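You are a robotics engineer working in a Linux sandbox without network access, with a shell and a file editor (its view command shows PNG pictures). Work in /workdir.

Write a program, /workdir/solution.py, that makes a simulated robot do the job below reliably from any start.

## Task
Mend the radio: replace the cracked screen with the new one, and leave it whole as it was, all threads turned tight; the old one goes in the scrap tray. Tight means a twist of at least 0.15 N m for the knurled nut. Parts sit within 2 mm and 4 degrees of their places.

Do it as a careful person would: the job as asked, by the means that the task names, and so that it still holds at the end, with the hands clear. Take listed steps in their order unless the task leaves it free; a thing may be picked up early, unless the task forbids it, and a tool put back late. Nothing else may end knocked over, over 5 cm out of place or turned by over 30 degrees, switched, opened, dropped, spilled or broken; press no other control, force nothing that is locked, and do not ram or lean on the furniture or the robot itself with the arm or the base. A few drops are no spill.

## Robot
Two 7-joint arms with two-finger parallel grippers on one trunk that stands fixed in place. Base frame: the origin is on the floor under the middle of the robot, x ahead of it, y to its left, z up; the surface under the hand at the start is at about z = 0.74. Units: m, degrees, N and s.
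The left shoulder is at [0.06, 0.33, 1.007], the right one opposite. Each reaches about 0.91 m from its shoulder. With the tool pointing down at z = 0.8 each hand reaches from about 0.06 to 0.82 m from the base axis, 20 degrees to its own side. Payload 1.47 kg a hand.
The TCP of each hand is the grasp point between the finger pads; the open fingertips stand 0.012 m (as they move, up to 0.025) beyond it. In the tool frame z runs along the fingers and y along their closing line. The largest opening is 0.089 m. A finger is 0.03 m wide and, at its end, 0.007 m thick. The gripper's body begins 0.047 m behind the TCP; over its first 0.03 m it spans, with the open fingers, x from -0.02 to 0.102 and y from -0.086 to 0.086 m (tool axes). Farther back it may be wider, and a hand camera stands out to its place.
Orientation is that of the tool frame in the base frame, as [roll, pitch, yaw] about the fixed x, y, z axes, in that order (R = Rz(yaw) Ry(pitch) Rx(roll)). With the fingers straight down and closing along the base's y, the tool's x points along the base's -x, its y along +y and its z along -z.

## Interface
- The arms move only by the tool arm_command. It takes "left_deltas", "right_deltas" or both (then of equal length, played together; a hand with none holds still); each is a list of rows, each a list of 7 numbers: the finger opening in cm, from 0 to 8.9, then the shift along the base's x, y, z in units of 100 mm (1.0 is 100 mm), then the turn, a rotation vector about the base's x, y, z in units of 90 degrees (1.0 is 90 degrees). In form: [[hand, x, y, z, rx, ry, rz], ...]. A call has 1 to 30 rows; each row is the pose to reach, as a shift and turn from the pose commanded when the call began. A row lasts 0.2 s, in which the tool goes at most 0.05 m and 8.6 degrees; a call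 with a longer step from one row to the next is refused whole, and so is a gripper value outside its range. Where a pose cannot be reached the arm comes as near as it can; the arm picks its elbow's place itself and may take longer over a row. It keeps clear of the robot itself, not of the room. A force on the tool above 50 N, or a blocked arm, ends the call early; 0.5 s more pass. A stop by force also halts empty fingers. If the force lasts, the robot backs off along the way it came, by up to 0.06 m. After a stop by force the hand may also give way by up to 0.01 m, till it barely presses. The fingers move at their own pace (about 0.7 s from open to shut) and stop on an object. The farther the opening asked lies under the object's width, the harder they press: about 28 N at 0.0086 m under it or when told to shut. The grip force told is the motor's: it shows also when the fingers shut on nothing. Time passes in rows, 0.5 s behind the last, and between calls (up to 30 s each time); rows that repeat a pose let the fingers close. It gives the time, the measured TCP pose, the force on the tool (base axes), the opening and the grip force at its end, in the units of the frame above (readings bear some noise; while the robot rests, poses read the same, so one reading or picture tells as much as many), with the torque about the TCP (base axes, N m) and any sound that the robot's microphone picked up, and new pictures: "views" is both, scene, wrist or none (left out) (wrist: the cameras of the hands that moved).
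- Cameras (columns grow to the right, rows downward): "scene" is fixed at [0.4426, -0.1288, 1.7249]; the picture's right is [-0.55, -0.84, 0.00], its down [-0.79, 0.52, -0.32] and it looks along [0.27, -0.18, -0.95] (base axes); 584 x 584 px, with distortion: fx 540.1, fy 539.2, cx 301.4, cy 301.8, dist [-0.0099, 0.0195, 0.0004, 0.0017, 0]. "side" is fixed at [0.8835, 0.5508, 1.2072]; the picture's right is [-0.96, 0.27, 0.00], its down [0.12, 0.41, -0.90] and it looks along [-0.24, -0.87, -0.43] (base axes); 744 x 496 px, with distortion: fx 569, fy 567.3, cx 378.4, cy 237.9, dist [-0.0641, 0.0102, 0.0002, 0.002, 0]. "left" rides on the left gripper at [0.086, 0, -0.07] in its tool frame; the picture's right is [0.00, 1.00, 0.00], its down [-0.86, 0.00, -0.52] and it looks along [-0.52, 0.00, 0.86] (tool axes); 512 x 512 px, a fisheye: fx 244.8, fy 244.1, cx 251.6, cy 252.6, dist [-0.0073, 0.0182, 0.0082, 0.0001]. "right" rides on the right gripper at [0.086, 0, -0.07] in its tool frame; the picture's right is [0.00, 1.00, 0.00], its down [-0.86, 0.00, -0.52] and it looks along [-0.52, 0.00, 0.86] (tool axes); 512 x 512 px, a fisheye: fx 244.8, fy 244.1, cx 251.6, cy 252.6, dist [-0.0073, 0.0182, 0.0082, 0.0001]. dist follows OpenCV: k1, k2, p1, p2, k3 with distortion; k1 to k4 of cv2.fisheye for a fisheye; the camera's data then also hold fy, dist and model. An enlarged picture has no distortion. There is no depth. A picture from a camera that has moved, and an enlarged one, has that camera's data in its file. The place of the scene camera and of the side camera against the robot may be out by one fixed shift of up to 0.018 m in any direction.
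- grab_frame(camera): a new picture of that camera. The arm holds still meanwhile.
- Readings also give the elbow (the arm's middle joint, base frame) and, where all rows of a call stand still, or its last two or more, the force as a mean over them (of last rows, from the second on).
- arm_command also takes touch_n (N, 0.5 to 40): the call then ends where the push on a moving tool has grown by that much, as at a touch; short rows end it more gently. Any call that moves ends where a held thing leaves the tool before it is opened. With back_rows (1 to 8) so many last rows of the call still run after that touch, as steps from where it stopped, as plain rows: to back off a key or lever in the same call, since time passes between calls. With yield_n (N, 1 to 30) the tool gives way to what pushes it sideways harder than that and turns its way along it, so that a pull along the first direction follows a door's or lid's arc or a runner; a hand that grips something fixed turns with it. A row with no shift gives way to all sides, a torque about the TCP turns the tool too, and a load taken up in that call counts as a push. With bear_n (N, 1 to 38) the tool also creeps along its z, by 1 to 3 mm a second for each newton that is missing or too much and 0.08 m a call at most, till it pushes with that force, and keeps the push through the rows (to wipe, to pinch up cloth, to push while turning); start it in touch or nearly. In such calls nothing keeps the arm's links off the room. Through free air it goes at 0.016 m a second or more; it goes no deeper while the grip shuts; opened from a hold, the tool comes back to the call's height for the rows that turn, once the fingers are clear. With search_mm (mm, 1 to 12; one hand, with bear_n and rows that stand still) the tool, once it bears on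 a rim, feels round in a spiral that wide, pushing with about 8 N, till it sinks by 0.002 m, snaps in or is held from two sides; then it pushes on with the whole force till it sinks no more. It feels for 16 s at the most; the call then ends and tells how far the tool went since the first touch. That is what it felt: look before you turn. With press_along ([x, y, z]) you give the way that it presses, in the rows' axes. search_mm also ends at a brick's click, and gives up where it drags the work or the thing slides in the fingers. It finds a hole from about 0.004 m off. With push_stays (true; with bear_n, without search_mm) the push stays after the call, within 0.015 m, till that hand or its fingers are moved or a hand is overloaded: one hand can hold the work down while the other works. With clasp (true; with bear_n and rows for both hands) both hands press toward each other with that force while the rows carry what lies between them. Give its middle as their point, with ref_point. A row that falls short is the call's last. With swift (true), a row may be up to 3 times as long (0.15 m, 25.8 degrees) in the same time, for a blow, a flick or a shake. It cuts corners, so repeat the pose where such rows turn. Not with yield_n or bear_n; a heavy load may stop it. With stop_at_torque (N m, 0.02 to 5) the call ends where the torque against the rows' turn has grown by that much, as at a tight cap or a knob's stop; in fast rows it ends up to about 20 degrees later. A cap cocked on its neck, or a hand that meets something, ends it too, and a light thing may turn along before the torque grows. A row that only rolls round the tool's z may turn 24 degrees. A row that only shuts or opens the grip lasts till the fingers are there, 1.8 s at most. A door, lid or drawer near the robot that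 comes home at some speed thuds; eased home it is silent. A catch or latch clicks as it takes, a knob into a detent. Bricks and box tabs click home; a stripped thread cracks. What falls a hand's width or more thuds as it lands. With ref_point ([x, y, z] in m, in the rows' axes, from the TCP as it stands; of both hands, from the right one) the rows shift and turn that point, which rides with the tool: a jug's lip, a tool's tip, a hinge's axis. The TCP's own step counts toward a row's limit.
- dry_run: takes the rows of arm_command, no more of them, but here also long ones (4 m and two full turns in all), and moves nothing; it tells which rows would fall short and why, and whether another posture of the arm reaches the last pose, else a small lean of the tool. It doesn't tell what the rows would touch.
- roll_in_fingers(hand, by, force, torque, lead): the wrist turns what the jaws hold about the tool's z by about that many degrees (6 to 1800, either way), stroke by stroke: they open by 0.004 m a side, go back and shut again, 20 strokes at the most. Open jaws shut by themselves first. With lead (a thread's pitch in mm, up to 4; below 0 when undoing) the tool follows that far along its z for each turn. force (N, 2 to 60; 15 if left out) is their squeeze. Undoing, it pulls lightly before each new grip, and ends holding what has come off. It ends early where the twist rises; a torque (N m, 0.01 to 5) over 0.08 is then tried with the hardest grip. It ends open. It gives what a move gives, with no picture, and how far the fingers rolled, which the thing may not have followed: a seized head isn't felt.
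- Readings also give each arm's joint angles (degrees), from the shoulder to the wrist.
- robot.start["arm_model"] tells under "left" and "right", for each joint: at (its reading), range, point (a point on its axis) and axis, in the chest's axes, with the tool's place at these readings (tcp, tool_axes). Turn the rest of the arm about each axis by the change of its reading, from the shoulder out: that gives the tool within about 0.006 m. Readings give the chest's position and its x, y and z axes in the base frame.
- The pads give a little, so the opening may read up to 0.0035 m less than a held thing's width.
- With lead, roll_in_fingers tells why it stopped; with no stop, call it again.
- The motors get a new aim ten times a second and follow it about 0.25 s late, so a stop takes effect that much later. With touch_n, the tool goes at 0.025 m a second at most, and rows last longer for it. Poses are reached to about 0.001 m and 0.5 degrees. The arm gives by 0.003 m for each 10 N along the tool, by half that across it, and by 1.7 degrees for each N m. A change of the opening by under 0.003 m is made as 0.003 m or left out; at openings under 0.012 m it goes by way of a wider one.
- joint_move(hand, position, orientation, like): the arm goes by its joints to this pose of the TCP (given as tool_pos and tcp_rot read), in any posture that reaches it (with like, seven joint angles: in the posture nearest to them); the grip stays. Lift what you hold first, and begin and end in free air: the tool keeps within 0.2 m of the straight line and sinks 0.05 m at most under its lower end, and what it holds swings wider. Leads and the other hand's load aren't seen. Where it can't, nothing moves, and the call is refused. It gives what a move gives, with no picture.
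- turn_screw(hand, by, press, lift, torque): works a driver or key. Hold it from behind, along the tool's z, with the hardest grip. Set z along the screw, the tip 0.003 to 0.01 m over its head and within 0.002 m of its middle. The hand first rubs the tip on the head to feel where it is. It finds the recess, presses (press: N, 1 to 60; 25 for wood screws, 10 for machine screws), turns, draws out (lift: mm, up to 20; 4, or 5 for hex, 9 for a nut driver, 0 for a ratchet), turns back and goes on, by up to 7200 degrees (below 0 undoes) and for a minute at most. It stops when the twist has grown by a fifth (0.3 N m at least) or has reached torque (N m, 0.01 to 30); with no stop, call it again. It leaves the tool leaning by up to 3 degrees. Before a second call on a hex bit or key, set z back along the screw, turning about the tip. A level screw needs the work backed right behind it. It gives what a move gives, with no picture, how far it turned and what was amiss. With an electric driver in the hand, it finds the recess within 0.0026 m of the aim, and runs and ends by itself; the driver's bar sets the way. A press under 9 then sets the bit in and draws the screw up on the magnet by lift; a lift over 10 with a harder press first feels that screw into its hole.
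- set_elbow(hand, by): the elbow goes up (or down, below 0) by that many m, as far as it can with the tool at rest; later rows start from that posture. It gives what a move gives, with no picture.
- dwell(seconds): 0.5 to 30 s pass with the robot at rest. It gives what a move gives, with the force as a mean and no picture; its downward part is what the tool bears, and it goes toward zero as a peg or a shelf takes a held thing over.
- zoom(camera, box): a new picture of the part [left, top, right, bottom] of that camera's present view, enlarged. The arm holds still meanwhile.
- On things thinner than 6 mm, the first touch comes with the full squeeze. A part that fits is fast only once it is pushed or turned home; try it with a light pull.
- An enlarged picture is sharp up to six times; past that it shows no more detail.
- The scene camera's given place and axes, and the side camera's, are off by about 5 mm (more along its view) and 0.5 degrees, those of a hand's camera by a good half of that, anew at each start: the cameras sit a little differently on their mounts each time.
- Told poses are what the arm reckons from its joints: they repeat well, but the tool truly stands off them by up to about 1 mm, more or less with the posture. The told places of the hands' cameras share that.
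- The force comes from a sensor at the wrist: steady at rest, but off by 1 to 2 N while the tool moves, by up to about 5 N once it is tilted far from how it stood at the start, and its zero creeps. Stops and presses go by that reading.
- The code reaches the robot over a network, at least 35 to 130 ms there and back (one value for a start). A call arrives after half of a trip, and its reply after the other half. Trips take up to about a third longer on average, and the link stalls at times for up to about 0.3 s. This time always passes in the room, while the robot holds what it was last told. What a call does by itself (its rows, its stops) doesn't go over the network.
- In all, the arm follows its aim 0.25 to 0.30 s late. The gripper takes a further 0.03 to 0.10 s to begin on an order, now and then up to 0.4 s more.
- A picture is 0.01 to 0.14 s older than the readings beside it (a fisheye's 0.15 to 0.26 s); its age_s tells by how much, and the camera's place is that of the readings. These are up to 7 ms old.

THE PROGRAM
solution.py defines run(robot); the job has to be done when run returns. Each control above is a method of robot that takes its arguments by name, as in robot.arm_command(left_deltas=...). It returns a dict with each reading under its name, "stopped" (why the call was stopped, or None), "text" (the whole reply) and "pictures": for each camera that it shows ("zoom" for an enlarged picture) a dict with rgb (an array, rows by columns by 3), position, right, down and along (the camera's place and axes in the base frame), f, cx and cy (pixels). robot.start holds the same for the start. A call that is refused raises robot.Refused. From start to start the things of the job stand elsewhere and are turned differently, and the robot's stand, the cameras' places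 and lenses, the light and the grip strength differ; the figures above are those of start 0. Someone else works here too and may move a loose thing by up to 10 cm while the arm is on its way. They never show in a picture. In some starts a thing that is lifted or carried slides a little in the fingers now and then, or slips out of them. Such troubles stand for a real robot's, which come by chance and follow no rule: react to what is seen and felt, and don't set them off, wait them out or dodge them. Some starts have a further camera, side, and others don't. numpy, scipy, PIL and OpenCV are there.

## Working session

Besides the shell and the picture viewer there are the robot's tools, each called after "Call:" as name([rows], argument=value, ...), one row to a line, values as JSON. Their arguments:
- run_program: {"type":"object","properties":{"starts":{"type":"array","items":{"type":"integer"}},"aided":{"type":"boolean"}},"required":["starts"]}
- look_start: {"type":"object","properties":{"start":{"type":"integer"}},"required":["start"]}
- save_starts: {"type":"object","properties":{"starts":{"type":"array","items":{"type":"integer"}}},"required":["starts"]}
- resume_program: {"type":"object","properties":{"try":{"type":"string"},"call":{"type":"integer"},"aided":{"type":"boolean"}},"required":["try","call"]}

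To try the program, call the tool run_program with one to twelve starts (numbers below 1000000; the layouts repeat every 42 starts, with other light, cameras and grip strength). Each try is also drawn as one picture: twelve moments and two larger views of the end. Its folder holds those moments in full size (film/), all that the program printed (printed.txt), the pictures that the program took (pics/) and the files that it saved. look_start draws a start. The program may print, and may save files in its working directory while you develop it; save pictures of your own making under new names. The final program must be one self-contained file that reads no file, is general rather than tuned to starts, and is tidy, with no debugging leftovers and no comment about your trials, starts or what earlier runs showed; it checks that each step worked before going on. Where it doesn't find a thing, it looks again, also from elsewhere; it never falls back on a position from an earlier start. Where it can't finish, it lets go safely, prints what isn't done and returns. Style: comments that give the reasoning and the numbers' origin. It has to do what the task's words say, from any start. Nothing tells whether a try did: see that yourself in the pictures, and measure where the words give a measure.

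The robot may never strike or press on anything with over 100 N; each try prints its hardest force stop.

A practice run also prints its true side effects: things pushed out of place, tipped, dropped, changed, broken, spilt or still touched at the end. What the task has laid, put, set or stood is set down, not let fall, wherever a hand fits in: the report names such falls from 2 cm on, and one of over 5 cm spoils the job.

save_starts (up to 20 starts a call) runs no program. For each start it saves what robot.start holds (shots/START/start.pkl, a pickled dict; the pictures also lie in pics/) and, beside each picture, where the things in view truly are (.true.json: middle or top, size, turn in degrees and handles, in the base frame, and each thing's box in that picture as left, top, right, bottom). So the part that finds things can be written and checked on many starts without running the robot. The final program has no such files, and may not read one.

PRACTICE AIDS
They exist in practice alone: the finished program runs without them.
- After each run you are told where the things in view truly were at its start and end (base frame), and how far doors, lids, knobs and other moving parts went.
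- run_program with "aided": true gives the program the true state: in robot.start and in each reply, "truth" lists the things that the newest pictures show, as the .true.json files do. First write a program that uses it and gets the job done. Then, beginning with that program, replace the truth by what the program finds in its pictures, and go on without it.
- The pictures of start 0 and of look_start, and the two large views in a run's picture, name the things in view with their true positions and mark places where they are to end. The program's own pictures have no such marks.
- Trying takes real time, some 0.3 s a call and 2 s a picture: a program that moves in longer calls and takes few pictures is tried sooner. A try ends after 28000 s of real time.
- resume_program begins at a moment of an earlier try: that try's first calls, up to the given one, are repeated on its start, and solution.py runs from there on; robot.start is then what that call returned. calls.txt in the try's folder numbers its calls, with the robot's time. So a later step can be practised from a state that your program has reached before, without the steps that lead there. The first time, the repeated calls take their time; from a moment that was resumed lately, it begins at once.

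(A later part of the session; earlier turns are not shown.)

Call:
run_program(starts=[272,273,274,275,276,277,278,279,280,281,282,283])

```text
start 272: the program ran to its end; ended at 771 s after 490 calls; force stops 0; side effects: none; picture: runs/069_start272/film.png
truly, at the start (base frame, m): radio body middle [0.665, -0.214, 0.773], turned -114.0 degrees; new screen middle [0.578, -0.001, 0.749], turned -99.0 degrees; screen frame middle [0.605, -0.187, 0.775], turned -114.0 degrees; face plate middle [0.647, -0.206, 0.783], turned -114.0 degrees; knurled nut middle [0.628, -0.127, 0.789], turned -114.0 degrees; knurled nut middle [0.575, -0.244, 0.789], turned -114.0 degrees; cracked screen middle [0.605, -0.187, 0.77], turned -114.0 degrees; scrap top [0.746, 0.1, 0.744], turned -74.0 degrees; scrap tray middle [0.746, 0.1, 0.752], turned -74.0 degrees
truly, at the end (base frame, m): radio body middle [0.663, -0.209, 0.773], turned -115.0 degrees; new screen middle [0.604, -0.181, 0.77], turned -115.0 degrees; screen frame middle [0.604, -0.181, 0.775], turned -115.0 degrees; face plate middle [0.646, -0.2, 0.783], turned -115.0 degrees; knurled nut middle [0.627, -0.122, 0.789], turned -72.0 degrees; knurled nut middle [0.573, -0.238, 0.789], turned -64.0 degrees; cracked screen middle [0.746, 0.1, 0.753], turned 161.0 degrees; scrap top [0.746, 0.1, 0.744], turned -74.0 degrees
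done: find the radio
done: find the scrap tray and the new screen
done: unscrew the left nut
done: unscrew the right nut
done: take out the face plate
done: take out the screen frame
done: put the cracked screen in the scrap tray
done: fit the new screen
done: fit the screen frame
done: fit the face plate
done: screw the left nut on tight
done: screw the right nut on tight
done: see that the cracked screen still lies in the tray
the radio is mended

start 273: the program ran to its end; ended at 834 s after 508 calls; force stops 0; side effects: none; picture: runs/069_start273/film.png
truly, at the start (base frame, m): radio body middle [0.659, -0.319, 0.773], turned -150.0 degrees; new screen middle [0.73, -0.084, 0.749], turned -38.0 degrees; screen frame middle [0.626, -0.262, 0.775], turned -150.0 degrees; face plate middle [0.649, -0.302, 0.783], turned -150.0 degrees; knurled nut middle [0.679, -0.227, 0.789], turned -150.0 degrees; knurled nut middle [0.568, -0.291, 0.789], turned -150.0 degrees; cracked screen middle [0.626, -0.262, 0.77], turned -150.0 degrees; scrap top [0.664, 0.074, 0.744], turned -83.0 degrees; scrap tray middle [0.664, 0.074, 0.752], turned -83.0 degrees
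truly, at the end (base frame, m): radio body middle [0.658, -0.318, 0.773], turned -151.0 degrees; new screen middle [0.626, -0.26, 0.77], turned 29.0 degrees; screen frame middle [0.627, -0.26, 0.775], turned -151.0 degrees; face plate middle [0.649, -0.3, 0.783], turned -151.0 degrees; knurled nut middle [0.68, -0.225, 0.789], turned -101.0 degrees; knurled nut middle [0.568, -0.288, 0.789], turned -101.0 degrees; cracked screen middle [0.663, 0.074, 0.753], turned 157.0 degrees; scrap top [0.664, 0.074, 0.744], turned -83.0 degrees
done: find the radio
done: find the scrap tray and the new screen
done: unscrew the left nut
done: unscrew the right nut
done: take out the face plate
done: take out the screen frame
done: put the cracked screen in the scrap tray
done: fit the new screen
done: fit the screen frame
done: fit the face plate
done: screw the left nut on tight
done: screw the right nut on tight
done: see that the cracked screen still lies in the tray
the radio is mended

start 274: the program ran to its end; ended at 839 s after 512 calls; force stops 0; side effects: none; picture: runs/069_start274/film.png
truly, at the start (base frame, m): radio body middle [0.771, -0.215, 0.773], turned -83.0 degrees; new screen middle [0.787, 0.002, 0.749], turned 24.0 degrees; screen frame middle [0.705, -0.223, 0.775], turned -83.0 degrees; face plate middle [0.751, -0.217, 0.783], turned -83.0 degrees; knurled nut middle [0.693, -0.16, 0.789], turned -83.0 degrees; knurled nut middle [0.709, -0.287, 0.789], turned -83.0 degrees; cracked screen middle [0.705, -0.223, 0.77], turned -83.0 degrees; scrap top [0.699, 0.228, 0.744], turned -46.0 degrees; scrap tray middle [0.699, 0.228, 0.752], turned -46.0 degrees
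truly, at the end (base frame, m): radio body middle [0.766, -0.214, 0.773], turned -86.0 degrees; new screen middle [0.701, -0.219, 0.77], turned -86.0 degrees; screen frame middle [0.702, -0.218, 0.775], turned -86.0 degrees; face plate middle [0.747, -0.216, 0.783], turned -86.0 degrees; knurled nut middle [0.692, -0.156, 0.789], turned -23.0 degrees; knurled nut middle [0.702, -0.283, 0.789], turned -18.0 degrees; cracked screen middle [0.699, 0.228, 0.753], turned 171.0 degrees; scrap top [0.699, 0.228, 0.744], turned -46.0 degrees
done: find the radio
done: find the scrap tray and the new screen
done: unscrew the left nut
done: unscrew the right nut
done: take out the face plate
done: take out the screen frame
done: put the cracked screen in the scrap tray
done: fit the new screen
fit the screen frame: the fingers did not shut on the screen frame
done: fit the screen frame
done: fit the face plate
done: screw the left nut on tight
done: screw the right nut on tight
done: see that the cracked screen still lies in the tray
the radio is mended

start 275: the program ran to its end; ended at 756 s after 478 calls; force stops 0; side effects: none; picture: runs/069_start275/film.png
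truly, at the start (base frame, m): radio body middle [0.707, -0.343, 0.773], turned -71.0 degrees; new screen middle [0.689, -0.149, 0.749], turned 144.0 degrees; screen frame middle [0.645, -0.364, 0.775], turned -71.0 degrees; face plate middle [0.688, -0.349, 0.783], turned -71.0 degrees; knurled nut middle [0.62, -0.305, 0.789], turned -71.0 degrees; knurled nut middle [0.662, -0.426, 0.789], turned -71.0 degrees; cracked screen middle [0.645, -0.364, 0.77], turned -71.0 degrees; scrap top [0.611, 0.016, 0.744], turned 153.0 degrees; scrap tray middle [0.611, 0.016, 0.752], turned 153.0 degrees
truly, at the end (base frame, m): radio body middle [0.707, -0.344, 0.773], turned -71.0 degrees; new screen middle [0.645, -0.364, 0.77], turned 109.0 degrees; screen frame middle [0.646, -0.365, 0.775], turned -72.0 degrees; face plate middle [0.689, -0.35, 0.783], turned -71.0 degrees; knurled nut middle [0.62, -0.305, 0.789], turned -30.0 degrees; knurled nut middle [0.661, -0.427, 0.789], turned -19.0 degrees; cracked screen middle [0.611, 0.015, 0.753], turned 32.0 degrees; scrap top [0.611, 0.016, 0.744], turned 153.0 degrees
done: find the radio
done: find the scrap tray and the new screen
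done: unscrew the left nut
done: unscrew the right nut
done: take out the face plate
done: take out the screen frame
done: put the cracked screen in the scrap tray
done: fit the new screen
done: fit the screen frame
fit the face plate: the fingers did not shut on the face plate
done: fit the face plate
done: screw the left nut on tight
done: screw the right nut on tight
done: see that the cracked screen still lies in the tray
the radio is mended

start 276: the program ran to its end; ended at 755 s after 480 calls; force stops 0; side effects: none; picture: runs/069_start276/film.png
truly, at the start (base frame, m): radio body middle [0.54, -0.145, 0.773], turned -60.0 degrees; new screen middle [0.635, 0.014, 0.749], turned -7.0 degrees; screen frame middle [0.483, -0.178, 0.775], turned -60.0 degrees; face plate middle [0.523, -0.155, 0.783], turned -60.0 degrees; knurled nut middle [0.447, -0.124, 0.789], turned -60.0 degrees; knurled nut middle [0.511, -0.235, 0.789], turned -60.0 degrees; cracked screen middle [0.483, -0.178, 0.77], turned -60.0 degrees; scrap top [0.569, 0.172, 0.744], turned -104.0 degrees; scrap tray middle [0.569, 0.172, 0.752], turned -104.0 degrees
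truly, at the end (base frame, m): radio body middle [0.535, -0.146, 0.773], turned -61.0 degrees; new screen middle [0.478, -0.178, 0.77], turned -61.0 degrees; screen frame middle [0.478, -0.178, 0.775], turned -61.0 degrees; face plate middle [0.518, -0.156, 0.783], turned -61.0 degrees; knurled nut middle [0.443, -0.125, 0.789], turned 1.0 degrees; knurled nut middle [0.505, -0.236, 0.789], turned -26.0 degrees; cracked screen middle [0.568, 0.173, 0.753], turned -17.0 degrees; scrap top [0.569, 0.172, 0.744], turned -104.0 degrees
done: find the radio
done: find the scrap tray and the new screen
done: unscrew the left nut
done: unscrew the right nut
done: take out the face plate
done: take out the screen frame
done: put the cracked screen in the scrap tray
done: fit the new screen
done: fit the screen frame
done: fit the face plate
done: screw the left nut on tight
done: screw the right nut on tight
done: see that the cracked screen still lies in the tray
the radio is mended

start 277: the program ran to its end; ended at 724 s after 472 calls; force stops 0; side effects: none; picture: runs/069_start277/film.png
truly, at the start (base frame, m): radio body middle [0.504, -0.098, 0.773], turned -160.0 degrees; new screen middle [0.618, 0.135, 0.749], turned 80.0 degrees; screen frame middle [0.481, -0.036, 0.775], turned -160.0 degrees; face plate middle [0.497, -0.079, 0.783], turned -160.0 degrees; knurled nut middle [0.54, -0.01, 0.789], turned -160.0 degrees; knurled nut middle [0.42, -0.055, 0.789], turned -160.0 degrees; cracked screen middle [0.481, -0.036, 0.77], turned -160.0 degrees; scrap top [0.475, 0.138, 0.744], turned -63.0 degrees; scrap tray middle [0.475, 0.138, 0.752], turned -63.0 degrees
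truly, at the end (base frame, m): radio body middle [0.501, -0.098, 0.773], turned -159.0 degrees; new screen middle [0.478, -0.036, 0.77], turned 21.0 degrees; screen frame middle [0.478, -0.036, 0.775], turned -159.0 degrees; face plate middle [0.495, -0.079, 0.783], turned -159.0 degrees; knurled nut middle [0.536, -0.01, 0.789], turned -84.0 degrees; knurled nut middle [0.417, -0.055, 0.789], turned -123.0 degrees; cracked screen middle [0.474, 0.138, 0.753], turned -132.0 degrees; scrap top [0.475, 0.138, 0.744], turned -63.0 degrees
done: find the radio
done: find the scrap tray and the new screen
done: unscrew the left nut
done: unscrew the right nut
done: take out the face plate
done: take out the screen frame
done: put the cracked screen in the scrap tray
done: fit the new screen
done: fit the screen frame
done: fit the face plate
done: screw the left nut on tight
done: screw the right nut on tight
done: see that the cracked screen still lies in the tray
the radio is mended

start 278: the program ran to its end; ended at 813 s after 507 calls; force stops 0; side effects: none; picture: runs/069_start278/film.png
truly, at the start (base frame, m): radio body middle [0.786, -0.213, 0.773], turned -88.0 degrees; new screen middle [0.625, -0.166, 0.749], turned 50.0 degrees; screen frame middle [0.72, -0.215, 0.775], turned -88.0 degrees; face plate middle [0.766, -0.213, 0.783], turned -88.0 degrees; knurled nut middle [0.714, -0.151, 0.789], turned -88.0 degrees; knurled nut middle [0.719, -0.279, 0.789], turned -88.0 degrees; cracked screen middle [0.72, -0.215, 0.77], turned -88.0 degrees; scrap top [0.654, 0.013, 0.744], turned -159.0 degrees; scrap tray middle [0.654, 0.013, 0.752], turned -159.0 degrees
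truly, at the end (base frame, m): radio body middle [0.786, -0.214, 0.773], turned -88.0 degrees; new screen middle [0.72, -0.216, 0.77], turned 92.0 degrees; screen frame middle [0.72, -0.217, 0.775], turned -88.0 degrees; face plate middle [0.766, -0.215, 0.783], turned -88.0 degrees; knurled nut middle [0.713, -0.152, 0.789], turned -26.0 degrees; knurled nut middle [0.719, -0.28, 0.789], turned -30.0 degrees; cracked screen middle [0.655, 0.013, 0.753], turned 152.0 degrees; scrap top [0.654, 0.013, 0.744], turned -159.0 degrees
done: find the radio
done: find the scrap tray and the new screen
done: unscrew the left nut
done: unscrew the right nut
done: take out the face plate
done: take out the screen frame
done: put the cracked screen in the scrap tray
done: fit the new screen
fit the screen frame: the fingers did not shut on the screen frame
done: fit the screen frame
done: fit the face plate
done: screw the left nut on tight
done: screw the right nut on tight
done: see that the cracked screen still lies in the tray
the radio is mended

start 279: the program ran to its end; ended at 822 s after 491 calls; force stops 0; side effects: none; picture: runs/069_start279/film.png
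truly, at the start (base frame, m): radio body middle [0.602, -0.112, 0.773], turned -90.0 degrees; new screen middle [0.392, -0.078, 0.749], turned -72.0 degrees; screen frame middle [0.536, -0.113, 0.775], turned -90.0 degrees; face plate middle [0.582, -0.113, 0.783], turned -90.0 degrees; knurled nut middle [0.532, -0.049, 0.789], turned -90.0 degrees; knurled nut middle [0.533, -0.177, 0.789], turned -90.0 degrees; cracked screen middle [0.536, -0.113, 0.77], turned -90.0 degrees; scrap top [0.544, 0.168, 0.744], turned -72.0 degrees; scrap tray middle [0.544, 0.168, 0.752], turned -72.0 degrees
truly, at the end (base frame, m): radio body middle [0.601, -0.113, 0.773], turned -90.0 degrees; new screen middle [0.535, -0.113, 0.77], turned -90.0 degrees; screen frame middle [0.535, -0.114, 0.775], turned -90.0 degrees; face plate middle [0.581, -0.114, 0.783], turned -90.0 degrees; knurled nut middle [0.53, -0.05, 0.789], turned -33.0 degrees; knurled nut middle [0.531, -0.178, 0.789], turned -79.0 degrees; cracked screen middle [0.542, 0.168, 0.753], turned 161.0 degrees; scrap top [0.544, 0.168, 0.744], turned -72.0 degrees
done: find the radio
done: find the scrap tray and the new screen
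done: unscrew the left nut
unscrew the right nut: the right nut slipped out of the fingers
done: unscrew the right nut
done: take out the face plate
done: take out the screen frame
done: put the cracked screen in the scrap tray
fit the new screen: the fingers did not shut on the new screen
done: fit the new screen
done: fit the screen frame
done: fit the face plate
done: screw the left nut on tight
done: screw the right nut on tight
done: see that the cracked screen still lies in the tray
the radio is mended

start 280: the program ran to its end; ended at 826 s after 513 calls; force stops 0; side effects: none; picture: runs/069_start280/film.png
truly, at the start (base frame, m): radio body middle [0.741, -0.132, 0.773], turned -100.0 degrees; new screen middle [0.659, 0.046, 0.749], turned -86.0 degrees; screen frame middle [0.677, -0.12, 0.775], turned -100.0 degrees; face plate middle [0.722, -0.129, 0.783], turned -100.0 degrees; knurled nut middle [0.684, -0.057, 0.789], turned -100.0 degrees; knurled nut middle [0.661, -0.183, 0.789], turned -100.0 degrees; cracked screen middle [0.677, -0.12, 0.77], turned -100.0 degrees; scrap top [0.825, 0.155, 0.744], turned -110.0 degrees
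truly, at the end (base frame, m): radio body middle [0.741, -0.134, 0.773], turned -100.0 degrees; new screen middle [0.676, -0.122, 0.77], turned 80.0 degrees; screen frame middle [0.677, -0.122, 0.775], turned -100.0 degrees; face plate middle [0.722, -0.13, 0.783], turned -100.0 degrees; knurled nut middle [0.683, -0.058, 0.789], turned -35.0 degrees; knurled nut middle [0.661, -0.184, 0.789], turned -43.0 degrees; cracked screen middle [0.825, 0.154, 0.753], turned 167.0 degrees; scrap top [0.825, 0.155, 0.744], turned -110.0 degrees
done: find the radio
done: find the scrap tray and the new screen
done: unscrew the left nut
done: unscrew the right nut
done: take out the face plate
done: take out the screen frame
done: put the cracked screen in the scrap tray
fit the new screen: the fingers did not shut on the new screen
done: fit the new screen
done: fit the screen frame
done: fit the face plate
done: screw the left nut on tight
done: screw the right nut on tight
done: see that the cracked screen still lies in the tray
the radio is mended

start 281: the program ran to its end; ended at 762 s after 477 calls; force stops 0; side effects: none; picture: runs/069_start281/film.png
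truly, at the start (base frame, m): radio body middle [0.648, -0.089, 0.773], turned -123.0 degrees; new screen middle [0.534, 0.125, 0.749], turned 78.0 degrees; screen frame middle [0.593, -0.053, 0.775], turned -123.0 degrees; face plate middle [0.632, -0.078, 0.783], turned -123.0 degrees; knurled nut middle [0.625, 0.003, 0.789], turned -123.0 degrees; knurled nut middle [0.555, -0.104, 0.789], turned -123.0 degrees; cracked screen middle [0.593, -0.053, 0.77], turned -123.0 degrees; scrap top [0.609, 0.292, 0.744], turned -61.0 degrees; scrap tray middle [0.609, 0.292, 0.752], turned -61.0 degrees
truly, at the end (base frame, m): radio body middle [0.648, -0.089, 0.773], turned -123.0 degrees; new screen middle [0.593, -0.053, 0.77], turned 57.0 degrees; screen frame middle [0.594, -0.053, 0.775], turned -123.0 degrees; face plate middle [0.631, -0.079, 0.783], turned -123.0 degrees; knurled nut middle [0.624, 0.003, 0.789], turned -75.0 degrees; knurled nut middle [0.555, -0.105, 0.789], turned -68.0 degrees; cracked screen middle [0.609, 0.291, 0.753], turned 176.0 degrees; scrap top [0.609, 0.292, 0.744], turned -61.0 degrees; scrap tray middle [0.609, 0.292, 0.752], turned -61.0 degrees
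done: find the radio
done: find the scrap tray and the new screen
done: unscrew the left nut
done: unscrew the right nut
done: take out the face plate
done: take out the screen frame
done: put the cracked screen in the scrap tray
done: fit the new screen
done: fit the screen frame
done: fit the face plate
done: screw the left nut on tight
done: screw the right nut on tight
done: see that the cracked screen still lies in the tray
the radio is mended

start 282: the program ran to its end; ended at 768 s after 460 calls; force stops 0; side effects: none; picture: runs/069_start282/film.png
truly, at the start (base frame, m): radio body middle [0.734, -0.43, 0.773], turned -132.0 degrees; new screen middle [0.47, -0.259, 0.749], turned 3.0 degrees; screen frame middle [0.685, -0.385, 0.775], turned -132.0 degrees; face plate middle [0.719, -0.416, 0.783], turned -132.0 degrees; knurled nut middle [0.725, -0.335, 0.789], turned -132.0 degrees; knurled nut middle [0.639, -0.43, 0.789], turned -132.0 degrees; cracked screen middle [0.685, -0.385, 0.77], turned -132.0 degrees; scrap top [0.672, -0.088, 0.744], turned -31.0 degrees; scrap tray middle [0.672, -0.088, 0.752], turned -31.0 degrees
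truly, at the end (base frame, m): radio body middle [0.732, -0.429, 0.773], turned -132.0 degrees; new screen middle [0.684, -0.385, 0.77], turned 48.0 degrees; screen frame middle [0.684, -0.385, 0.775], turned -132.0 degrees; face plate middle [0.718, -0.416, 0.783], turned -132.0 degrees; knurled nut middle [0.724, -0.335, 0.789], turned -82.0 degrees; knurled nut middle [0.638, -0.43, 0.789], turned -69.0 degrees; cracked screen middle [0.672, -0.088, 0.753], turned -158.0 degrees; scrap top [0.672, -0.088, 0.744], turned -31.0 degrees
done: find the radio
done: find the scrap tray and the new screen
done: unscrew the left nut
done: unscrew the right nut
done: take out the face plate
done: take out the screen frame
done: put the cracked screen in the scrap tray
done: fit the new screen
done: fit the screen frame
done: fit the face plate
done: screw the left nut on tight
done: screw the right nut on tight
done: see that the cracked screen still lies in the tray
the radio is mended

start 283: the program ran to its end; ended at 793 s after 490 calls; force stops 0; side effects: none; picture: runs/069_start283/film.png
truly, at the start (base frame, m): radio body middle [0.56, -0.057, 0.773], turned -104.0 degrees; new screen middle [0.809, -0.101, 0.749], turned -19.0 degrees; screen frame middle [0.496, -0.042, 0.775], turned -104.0 degrees; face plate middle [0.541, -0.053, 0.783], turned -104.0 degrees; knurled nut middle [0.508, 0.021, 0.789], turned -104.0 degrees; knurled nut middle [0.477, -0.103, 0.789], turned -104.0 degrees; cracked screen middle [0.496, -0.042, 0.77], turned -104.0 degrees; scrap top [0.595, 0.167, 0.744], turned 156.0 degrees; scrap tray middle [0.595, 0.167, 0.752], turned 156.0 degrees
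truly, at the end (base frame, m): radio body middle [0.558, -0.056, 0.773], turned -104.0 degrees; new screen middle [0.494, -0.04, 0.77], turned 76.0 degrees; screen frame middle [0.494, -0.04, 0.775], turned -104.0 degrees; face plate middle [0.538, -0.051, 0.783], turned -104.0 degrees; knurled nut middle [0.505, 0.023, 0.789], turned -28.0 degrees; knurled nut middle [0.475, -0.102, 0.789], turned -60.0 degrees; cracked screen middle [0.595, 0.168, 0.753], turned 163.0 degrees; scrap top [0.595, 0.167, 0.744], turned 156.0 degrees
done: find the radio
done: find the scrap tray and the new screen
done: unscrew the left nut
done: unscrew the right nut
done: take out the face plate
done: take out the screen frame
done: put the cracked screen in the scrap tray
done: fit the new screen
done: fit the screen frame
done: fit the face plate
done: screw the left nut on tight
done: screw the right nut on tight
done: see that the cracked screen still lies in the tray
the radio is mended
```

Call:
run_program(starts=[284,285,286,287,288,289])

```text
start 284: the program ran to its end; ended at 818 s after 510 calls; force stops 0; side effects: none; picture: runs/070_start284/film.png
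truly, at the start (base frame, m): radio body middle [0.635, -0.204, 0.773], turned -102.0 degrees; new screen middle [0.714, 0.054, 0.749], turned -102.0 degrees; screen frame middle [0.571, -0.19, 0.775], turned -102.0 degrees; face plate middle [0.616, -0.2, 0.783], turned -102.0 degrees; knurled nut middle [0.58, -0.127, 0.789], turned -102.0 degrees; knurled nut middle [0.553, -0.252, 0.789], turned -102.0 degrees; cracked screen middle [0.571, -0.19, 0.77], turned -102.0 degrees; scrap top [0.575, 0.117, 0.744], turned -121.0 degrees; scrap tray middle [0.575, 0.117, 0.752], turned -121.0 degrees
truly, at the end (base frame, m): radio body middle [0.633, -0.204, 0.773], turned -102.0 degrees; new screen middle [0.569, -0.19, 0.77], turned 78.0 degrees; screen frame middle [0.569, -0.19, 0.775], turned -102.0 degrees; face plate middle [0.614, -0.199, 0.783], turned -102.0 degrees; knurled nut middle [0.578, -0.126, 0.789], turned -45.0 degrees; knurled nut middle [0.551, -0.252, 0.789], turned -30.0 degrees; cracked screen middle [0.575, 0.118, 0.753], turned 158.0 degrees; scrap top [0.575, 0.117, 0.744], turned -121.0 degrees
done: find the radio
done: find the scrap tray and the new screen
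done: unscrew the left nut
done: unscrew the right nut
done: take out the face plate
done: take out the screen frame
done: put the cracked screen in the scrap tray
done: fit the new screen
done: fit the screen frame
done: fit the face plate
done: screw the left nut on tight
done: screw the right nut on tight
done: see that the cracked screen still lies in the tray
the radio is mended

start 285: the program ran to its end; ended at 748 s after 476 calls; force stops 0; side effects: none; picture: runs/070_start285/film.png
truly, at the start (base frame, m): radio body middle [0.725, -0.247, 0.773], turned -127.0 degrees; new screen middle [0.528, -0.183, 0.749], turned 129.0 degrees; screen frame middle [0.673, -0.207, 0.775], turned -127.0 degrees; face plate middle [0.709, -0.235, 0.783], turned -127.0 degrees; knurled nut middle [0.708, -0.154, 0.789], turned -127.0 degrees; knurled nut middle [0.631, -0.256, 0.789], turned -127.0 degrees; cracked screen middle [0.673, -0.207, 0.77], turned -127.0 degrees; scrap top [0.765, 0.048, 0.744], turned -112.0 degrees; scrap tray middle [0.765, 0.048, 0.752], turned -112.0 degrees
truly, at the end (base frame, m): radio body middle [0.723, -0.245, 0.773], turned -128.0 degrees; new screen middle [0.671, -0.205, 0.77], turned 52.0 degrees; screen frame middle [0.671, -0.205, 0.775], turned -128.0 degrees; face plate middle [0.707, -0.234, 0.783], turned -128.0 degrees; knurled nut middle [0.707, -0.152, 0.789], turned -54.0 degrees; knurled nut middle [0.628, -0.253, 0.789], turned -85.0 degrees; cracked screen middle [0.763, 0.048, 0.753], turned 158.0 degrees; scrap top [0.765, 0.048, 0.744], turned -112.0 degrees
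done: find the radio
done: find the scrap tray and the new screen
done: unscrew the left nut
done: unscrew the right nut
done: take out the face plate
done: take out the screen frame
done: put the cracked screen in the scrap tray
done: fit the new screen
done: fit the screen frame
done: fit the face plate
done: screw the left nut on tight
done: screw the right nut on tight
done: see that the cracked screen still lies in the tray
the radio is mended

start 286: the program ran to its end; ended at 814 s after 518 calls; force stops 0; side effects: none; picture: runs/070_start286/film.png
truly, at the start (base frame, m): radio body middle [0.626, -0.257, 0.773], turned -54.0 degrees; new screen middle [0.506, -0.077, 0.749], turned 116.0 degrees; screen frame middle [0.573, -0.296, 0.775], turned -54.0 degrees; face plate middle [0.61, -0.269, 0.783], turned -54.0 degrees; knurled nut middle [0.532, -0.247, 0.789], turned -54.0 degrees; knurled nut middle [0.607, -0.35, 0.789], turned -54.0 degrees; cracked screen middle [0.573, -0.296, 0.77], turned -54.0 degrees; scrap top [0.633, 0.201, 0.744], turned -67.0 degrees; scrap tray middle [0.633, 0.201, 0.752], turned -67.0 degrees
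truly, at the end (base frame, m): radio body middle [0.625, -0.259, 0.773], turned -55.0 degrees; new screen middle [0.571, -0.296, 0.77], turned 125.0 degrees; screen frame middle [0.572, -0.296, 0.775], turned -55.0 degrees; face plate middle [0.61, -0.27, 0.783], turned -55.0 degrees; knurled nut middle [0.531, -0.246, 0.789], turned 4.0 degrees; knurled nut middle [0.604, -0.351, 0.789], turned 13.0 degrees; cracked screen middle [0.633, 0.201, 0.753], turned -12.0 degrees; scrap top [0.633, 0.201, 0.744], turned -67.0 degrees
done: find the radio
done: find the scrap tray and the new screen
done: unscrew the left nut
done: unscrew the right nut
done: take out the face plate
done: take out the screen frame
put the cracked screen in the scrap tray: the fingers did not shut on the cracked screen
done: put the cracked screen in the scrap tray
done: fit the new screen
done: fit the screen frame
done: fit the face plate
done: screw the left nut on tight
done: screw the right nut on tight
done: see that the cracked screen still lies in the tray
the radio is mended

start 287: the program ran to its end; ended at 705 s after 458 calls; force stops 0; side effects: none; picture: runs/070_start287/film.png
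truly, at the start (base frame, m): radio body middle [0.57, -0.267, 0.773], turned -57.0 degrees; new screen middle [0.693, -0.087, 0.749], turned 7.0 degrees; screen frame middle [0.515, -0.303, 0.775], turned -57.0 degrees; face plate middle [0.553, -0.278, 0.783], turned -57.0 degrees; knurled nut middle [0.477, -0.251, 0.789], turned -57.0 degrees; knurled nut middle [0.547, -0.359, 0.789], turned -57.0 degrees; cracked screen middle [0.515, -0.303, 0.77], turned -57.0 degrees; scrap top [0.516, 0.07, 0.744], turned -95.0 degrees; scrap tray middle [0.516, 0.07, 0.752], turned -95.0 degrees
truly, at the end (base frame, m): radio body middle [0.568, -0.27, 0.773], turned -56.0 degrees; new screen middle [0.514, -0.306, 0.77], turned -56.0 degrees; screen frame middle [0.514, -0.306, 0.775], turned -56.0 degrees; face plate middle [0.551, -0.281, 0.783], turned -56.0 degrees; knurled nut middle [0.474, -0.255, 0.789], turned 3.0 degrees; knurled nut middle [0.545, -0.361, 0.789], turned 10.0 degrees; cracked screen middle [0.515, 0.07, 0.753], turned 41.0 degrees; scrap top [0.516, 0.07, 0.744], turned -95.0 degrees
done: find the radio
done: find the scrap tray and the new screen
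done: unscrew the left nut
done: unscrew the right nut
done: take out the face plate
done: take out the screen frame
done: put the cracked screen in the scrap tray
done: fit the new screen
done: fit the screen frame
done: fit the face plate
done: screw the left nut on tight
done: screw the right nut on tight
done: see that the cracked screen still lies in the tray
the radio is mended

start 288: the program ran to its end; ended at 773 s after 491 calls; force stops 0; side effects: none; picture: runs/070_start288/film.png
truly, at the start (base frame, m): radio body middle [0.594, -0.105, 0.773], turned -150.0 degrees; new screen middle [0.656, 0.083, 0.749], turned 174.0 degrees; screen frame middle [0.561, -0.048, 0.775], turned -150.0 degrees; face plate middle [0.584, -0.088, 0.783], turned -150.0 degrees; knurled nut middle [0.614, -0.012, 0.789], turned -150.0 degrees; knurled nut middle [0.504, -0.077, 0.789], turned -150.0 degrees; cracked screen middle [0.561, -0.048, 0.77], turned -150.0 degrees; scrap top [0.579, 0.302, 0.744], turned -74.0 degrees; scrap tray middle [0.579, 0.302, 0.752], turned -74.0 degrees
truly, at the end (base frame, m): radio body middle [0.593, -0.102, 0.773], turned -149.0 degrees; new screen middle [0.559, -0.046, 0.77], turned -149.0 degrees; screen frame middle [0.56, -0.046, 0.775], turned -149.0 degrees; face plate middle [0.583, -0.085, 0.783], turned -149.0 degrees; knurled nut middle [0.612, -0.01, 0.789], turned -100.0 degrees; knurled nut middle [0.502, -0.075, 0.789], turned -105.0 degrees; cracked screen middle [0.578, 0.301, 0.753], turned 177.0 degrees; scrap top [0.579, 0.302, 0.744], turned -74.0 degrees; scrap tray middle [0.579, 0.302, 0.752], turned -74.0 degrees
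done: find the radio
done: find the scrap tray and the new screen
done: unscrew the left nut
done: unscrew the right nut
done: take out the face plate
done: take out the screen frame
done: put the cracked screen in the scrap tray
done: fit the new screen
done: fit the screen frame
done: fit the face plate
done: screw the left nut on tight
done: screw the right nut on tight
done: see that the cracked screen still lies in the tray
the radio is mended

start 289: the program ran to its end; ended at 768 s after 482 calls; force stops 0; side effects: none; picture: runs/070_start289/film.png
truly, at the start (base frame, m): radio body middle [0.551, -0.236, 0.773], turned -92.0 degrees; new screen middle [0.608, -0.101, 0.749], turned 37.0 degrees; screen frame middle [0.486, -0.234, 0.775], turned -92.0 degrees; face plate middle [0.532, -0.235, 0.783], turned -92.0 degrees; knurled nut middle [0.484, -0.17, 0.789], turned -92.0 degrees; knurled nut middle [0.479, -0.297, 0.789], turned -92.0 degrees; cracked screen middle [0.486, -0.234, 0.77], turned -92.0 degrees; scrap top [0.866, 0.038, 0.744], turned -94.0 degrees
truly, at the end (base frame, m): radio body middle [0.551, -0.237, 0.773], turned -92.0 degrees; new screen middle [0.486, -0.234, 0.77], turned 88.0 degrees; screen frame middle [0.486, -0.234, 0.775], turned -92.0 degrees; face plate middle [0.532, -0.236, 0.783], turned -92.0 degrees; knurled nut middle [0.484, -0.17, 0.789], turned -55.0 degrees; knurled nut middle [0.479, -0.298, 0.789], turned -33.0 degrees; cracked screen middle [0.866, 0.038, 0.753], turned 160.0 degrees; scrap top [0.866, 0.038, 0.744], turned -94.0 degrees
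done: find the radio
done: find the scrap tray and the new screen
done: unscrew the left nut
done: unscrew the right nut
done: take out the face plate
done: take out the screen frame
done: put the cracked screen in the scrap tray
done: fit the new screen
done: fit the screen frame
done: fit the face plate
done: screw the left nut on tight
done: screw the right nut on tight
done: see that the cracked screen still lies in the tray
the radio is mended
```

```bash
cd /workdir && cmp solution.py old/final_candidate_4.py && echo same && python -m py_compile solution.py && echo compiles && grep -nE "open\(|pickle|imwrite|truth|np\.load|np\.save" solution.py; wc -l solution.py; ls; cat dev/ends.py
```

```text
same
compiles
677:    def open(self):
685:            self.open()
696:        self.open()
1188:                arm.open()
1222:        arm.open()
1290:        arm.open()
1446 solution.py
__pycache__
build.sh
dev
lg.py
mont.py
old
pics
runs
shots
solution.py
src
start0
tab.py
v
import sys,glob,cv2,numpy as np
ims=[]
for d in sorted(glob.glob(f'runs/{sys.argv[1]}_*')):
    im=cv2.imread(sorted(glob.glob(d+'/film/*.png'))[-1])[:,120:520].copy()
    cv2.putText(im,d.split('start')[1],(5,390),0,0.8,(0,255,255),2); ims.append(im)
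while len(ims)%4: ims.append(ims[0]*0)
cv2.imwrite('v/m.png',np.vstack([np.hstack(ims[i:i+4]) for i in range(0,len(ims),4)]))
```

```bash
cd /workdir && for r in 068 069 070; do python dev/ends.py $r && cp v/m.png v/m_$r.png; done; ls -la v/m_0*.png
```

```text
-rw-r--r-- 1 agent agent 1781158 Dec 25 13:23 v/m_068.png
-rw-r--r-- 1 agent agent 1771580 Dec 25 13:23 v/m_069.png
-rw-r--r-- 1 agent agent  947613 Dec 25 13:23 v/m_070.png
```

View /workdir/v/m_068.png

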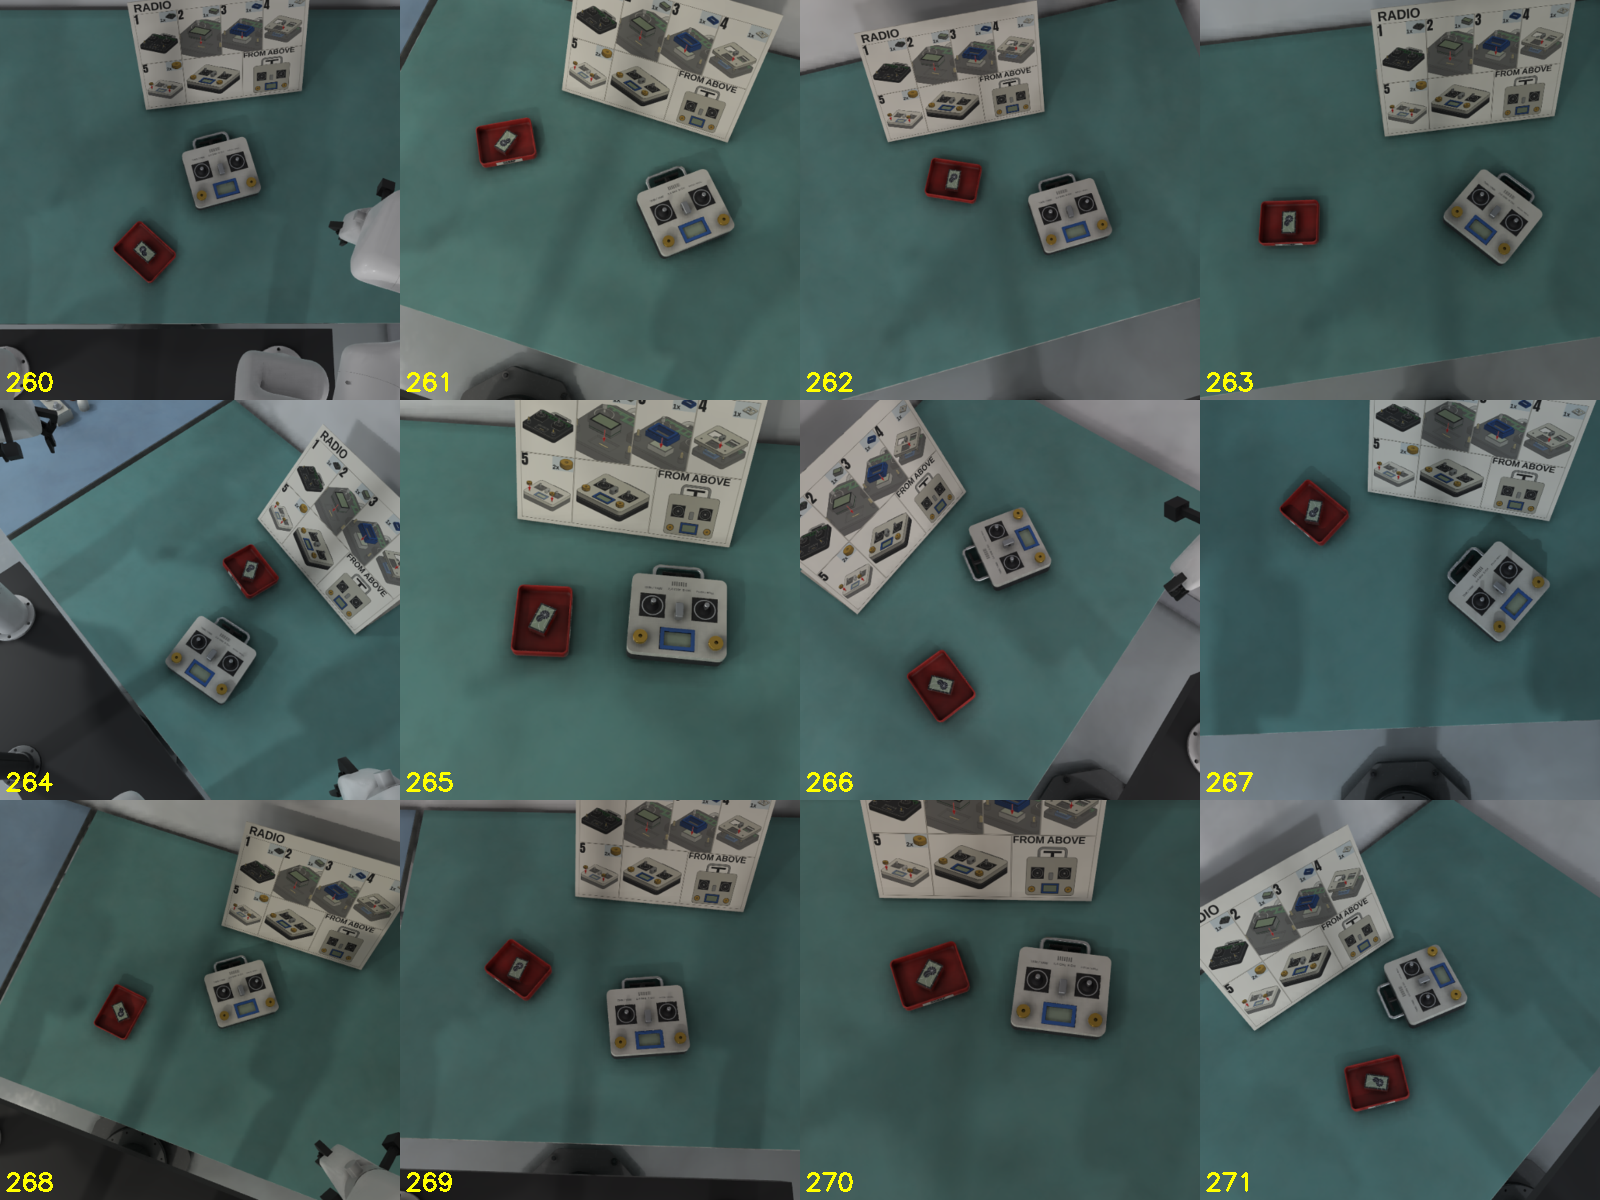

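View /workdir/v/m_069.png

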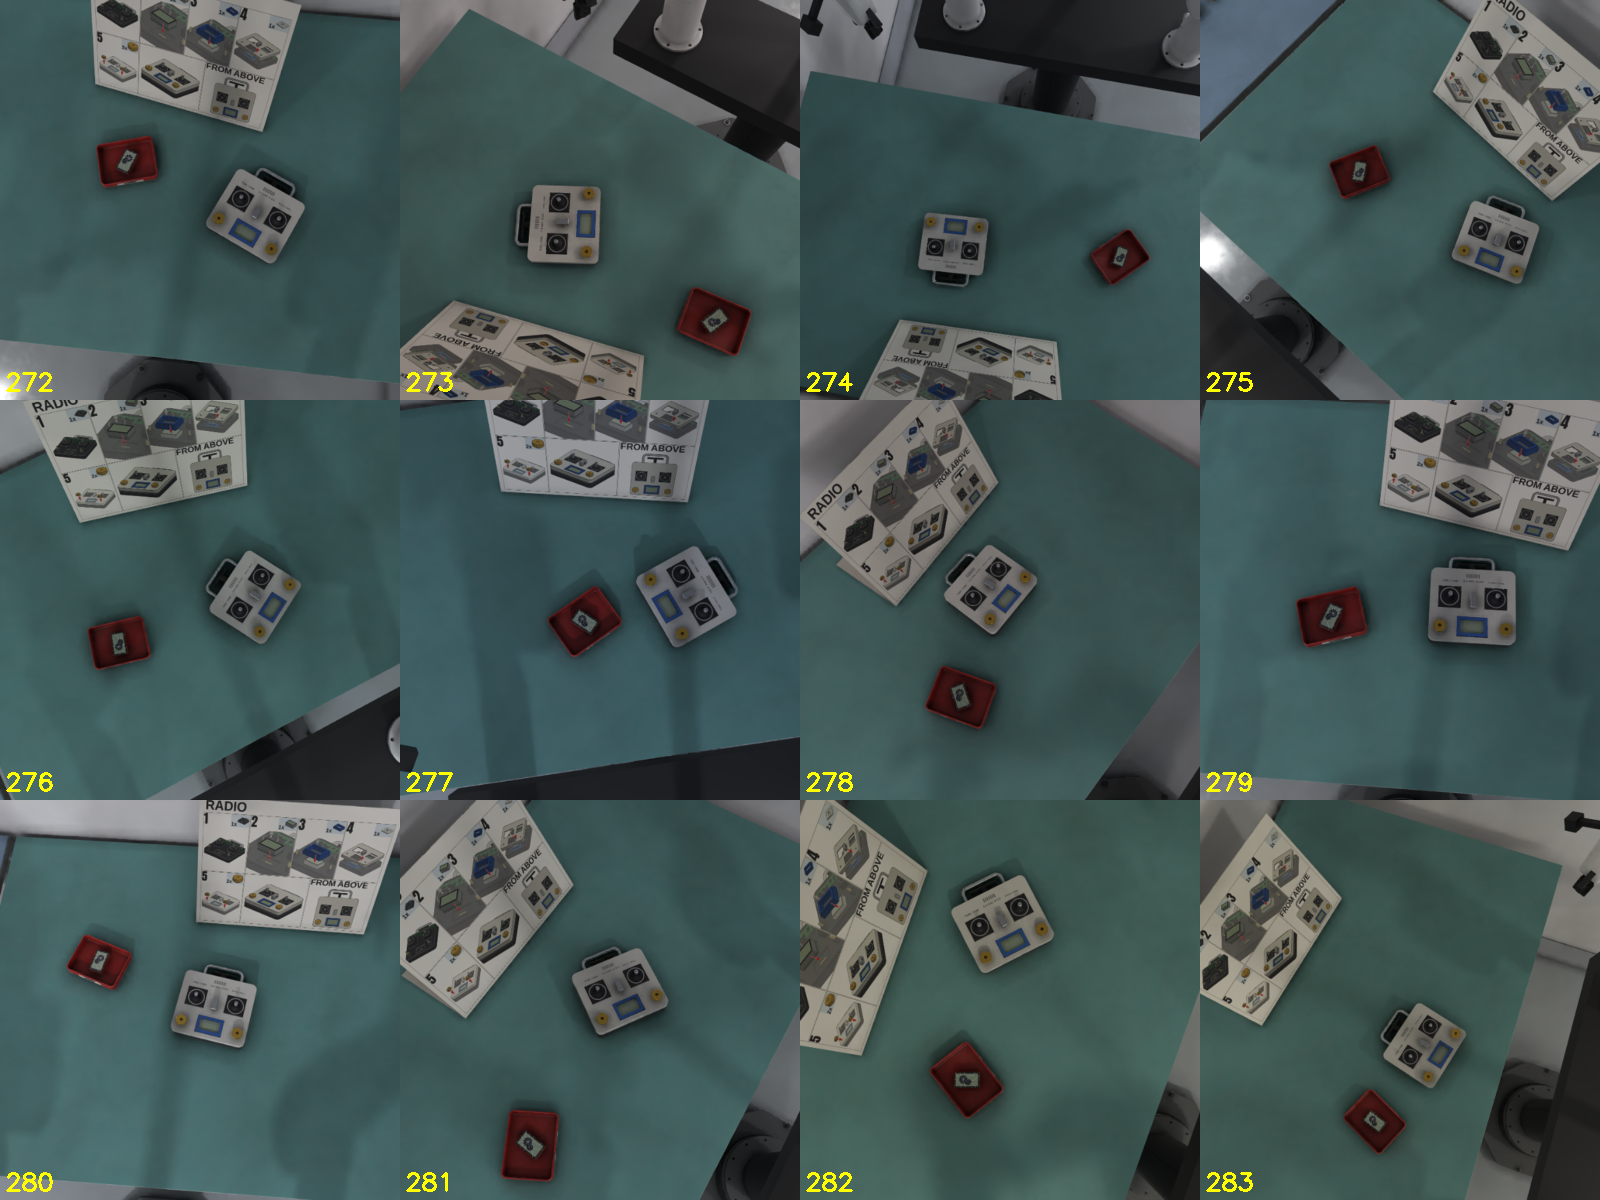

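View /workdir/v/m_070.png

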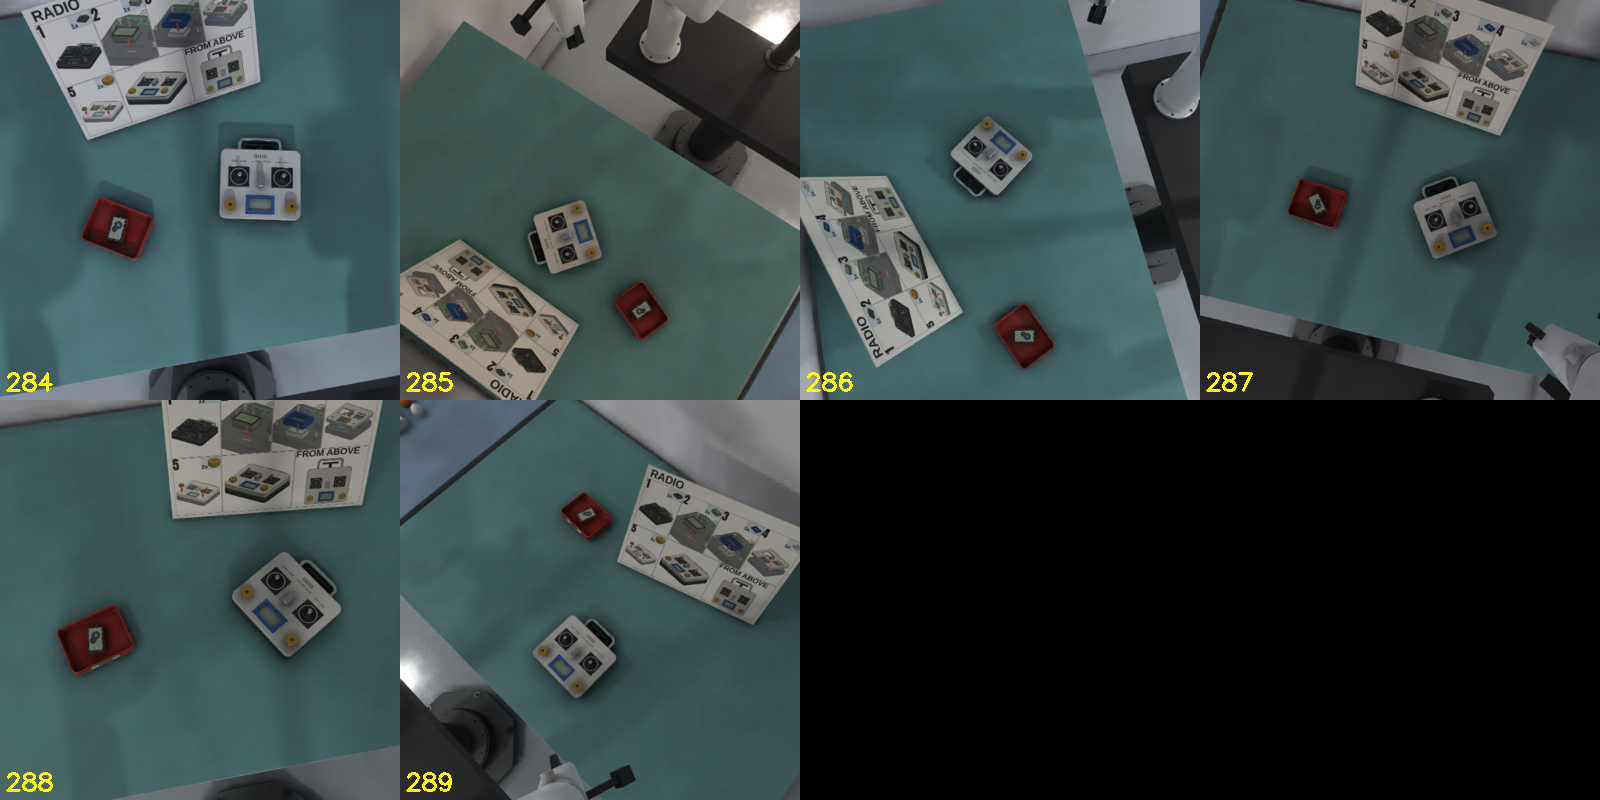

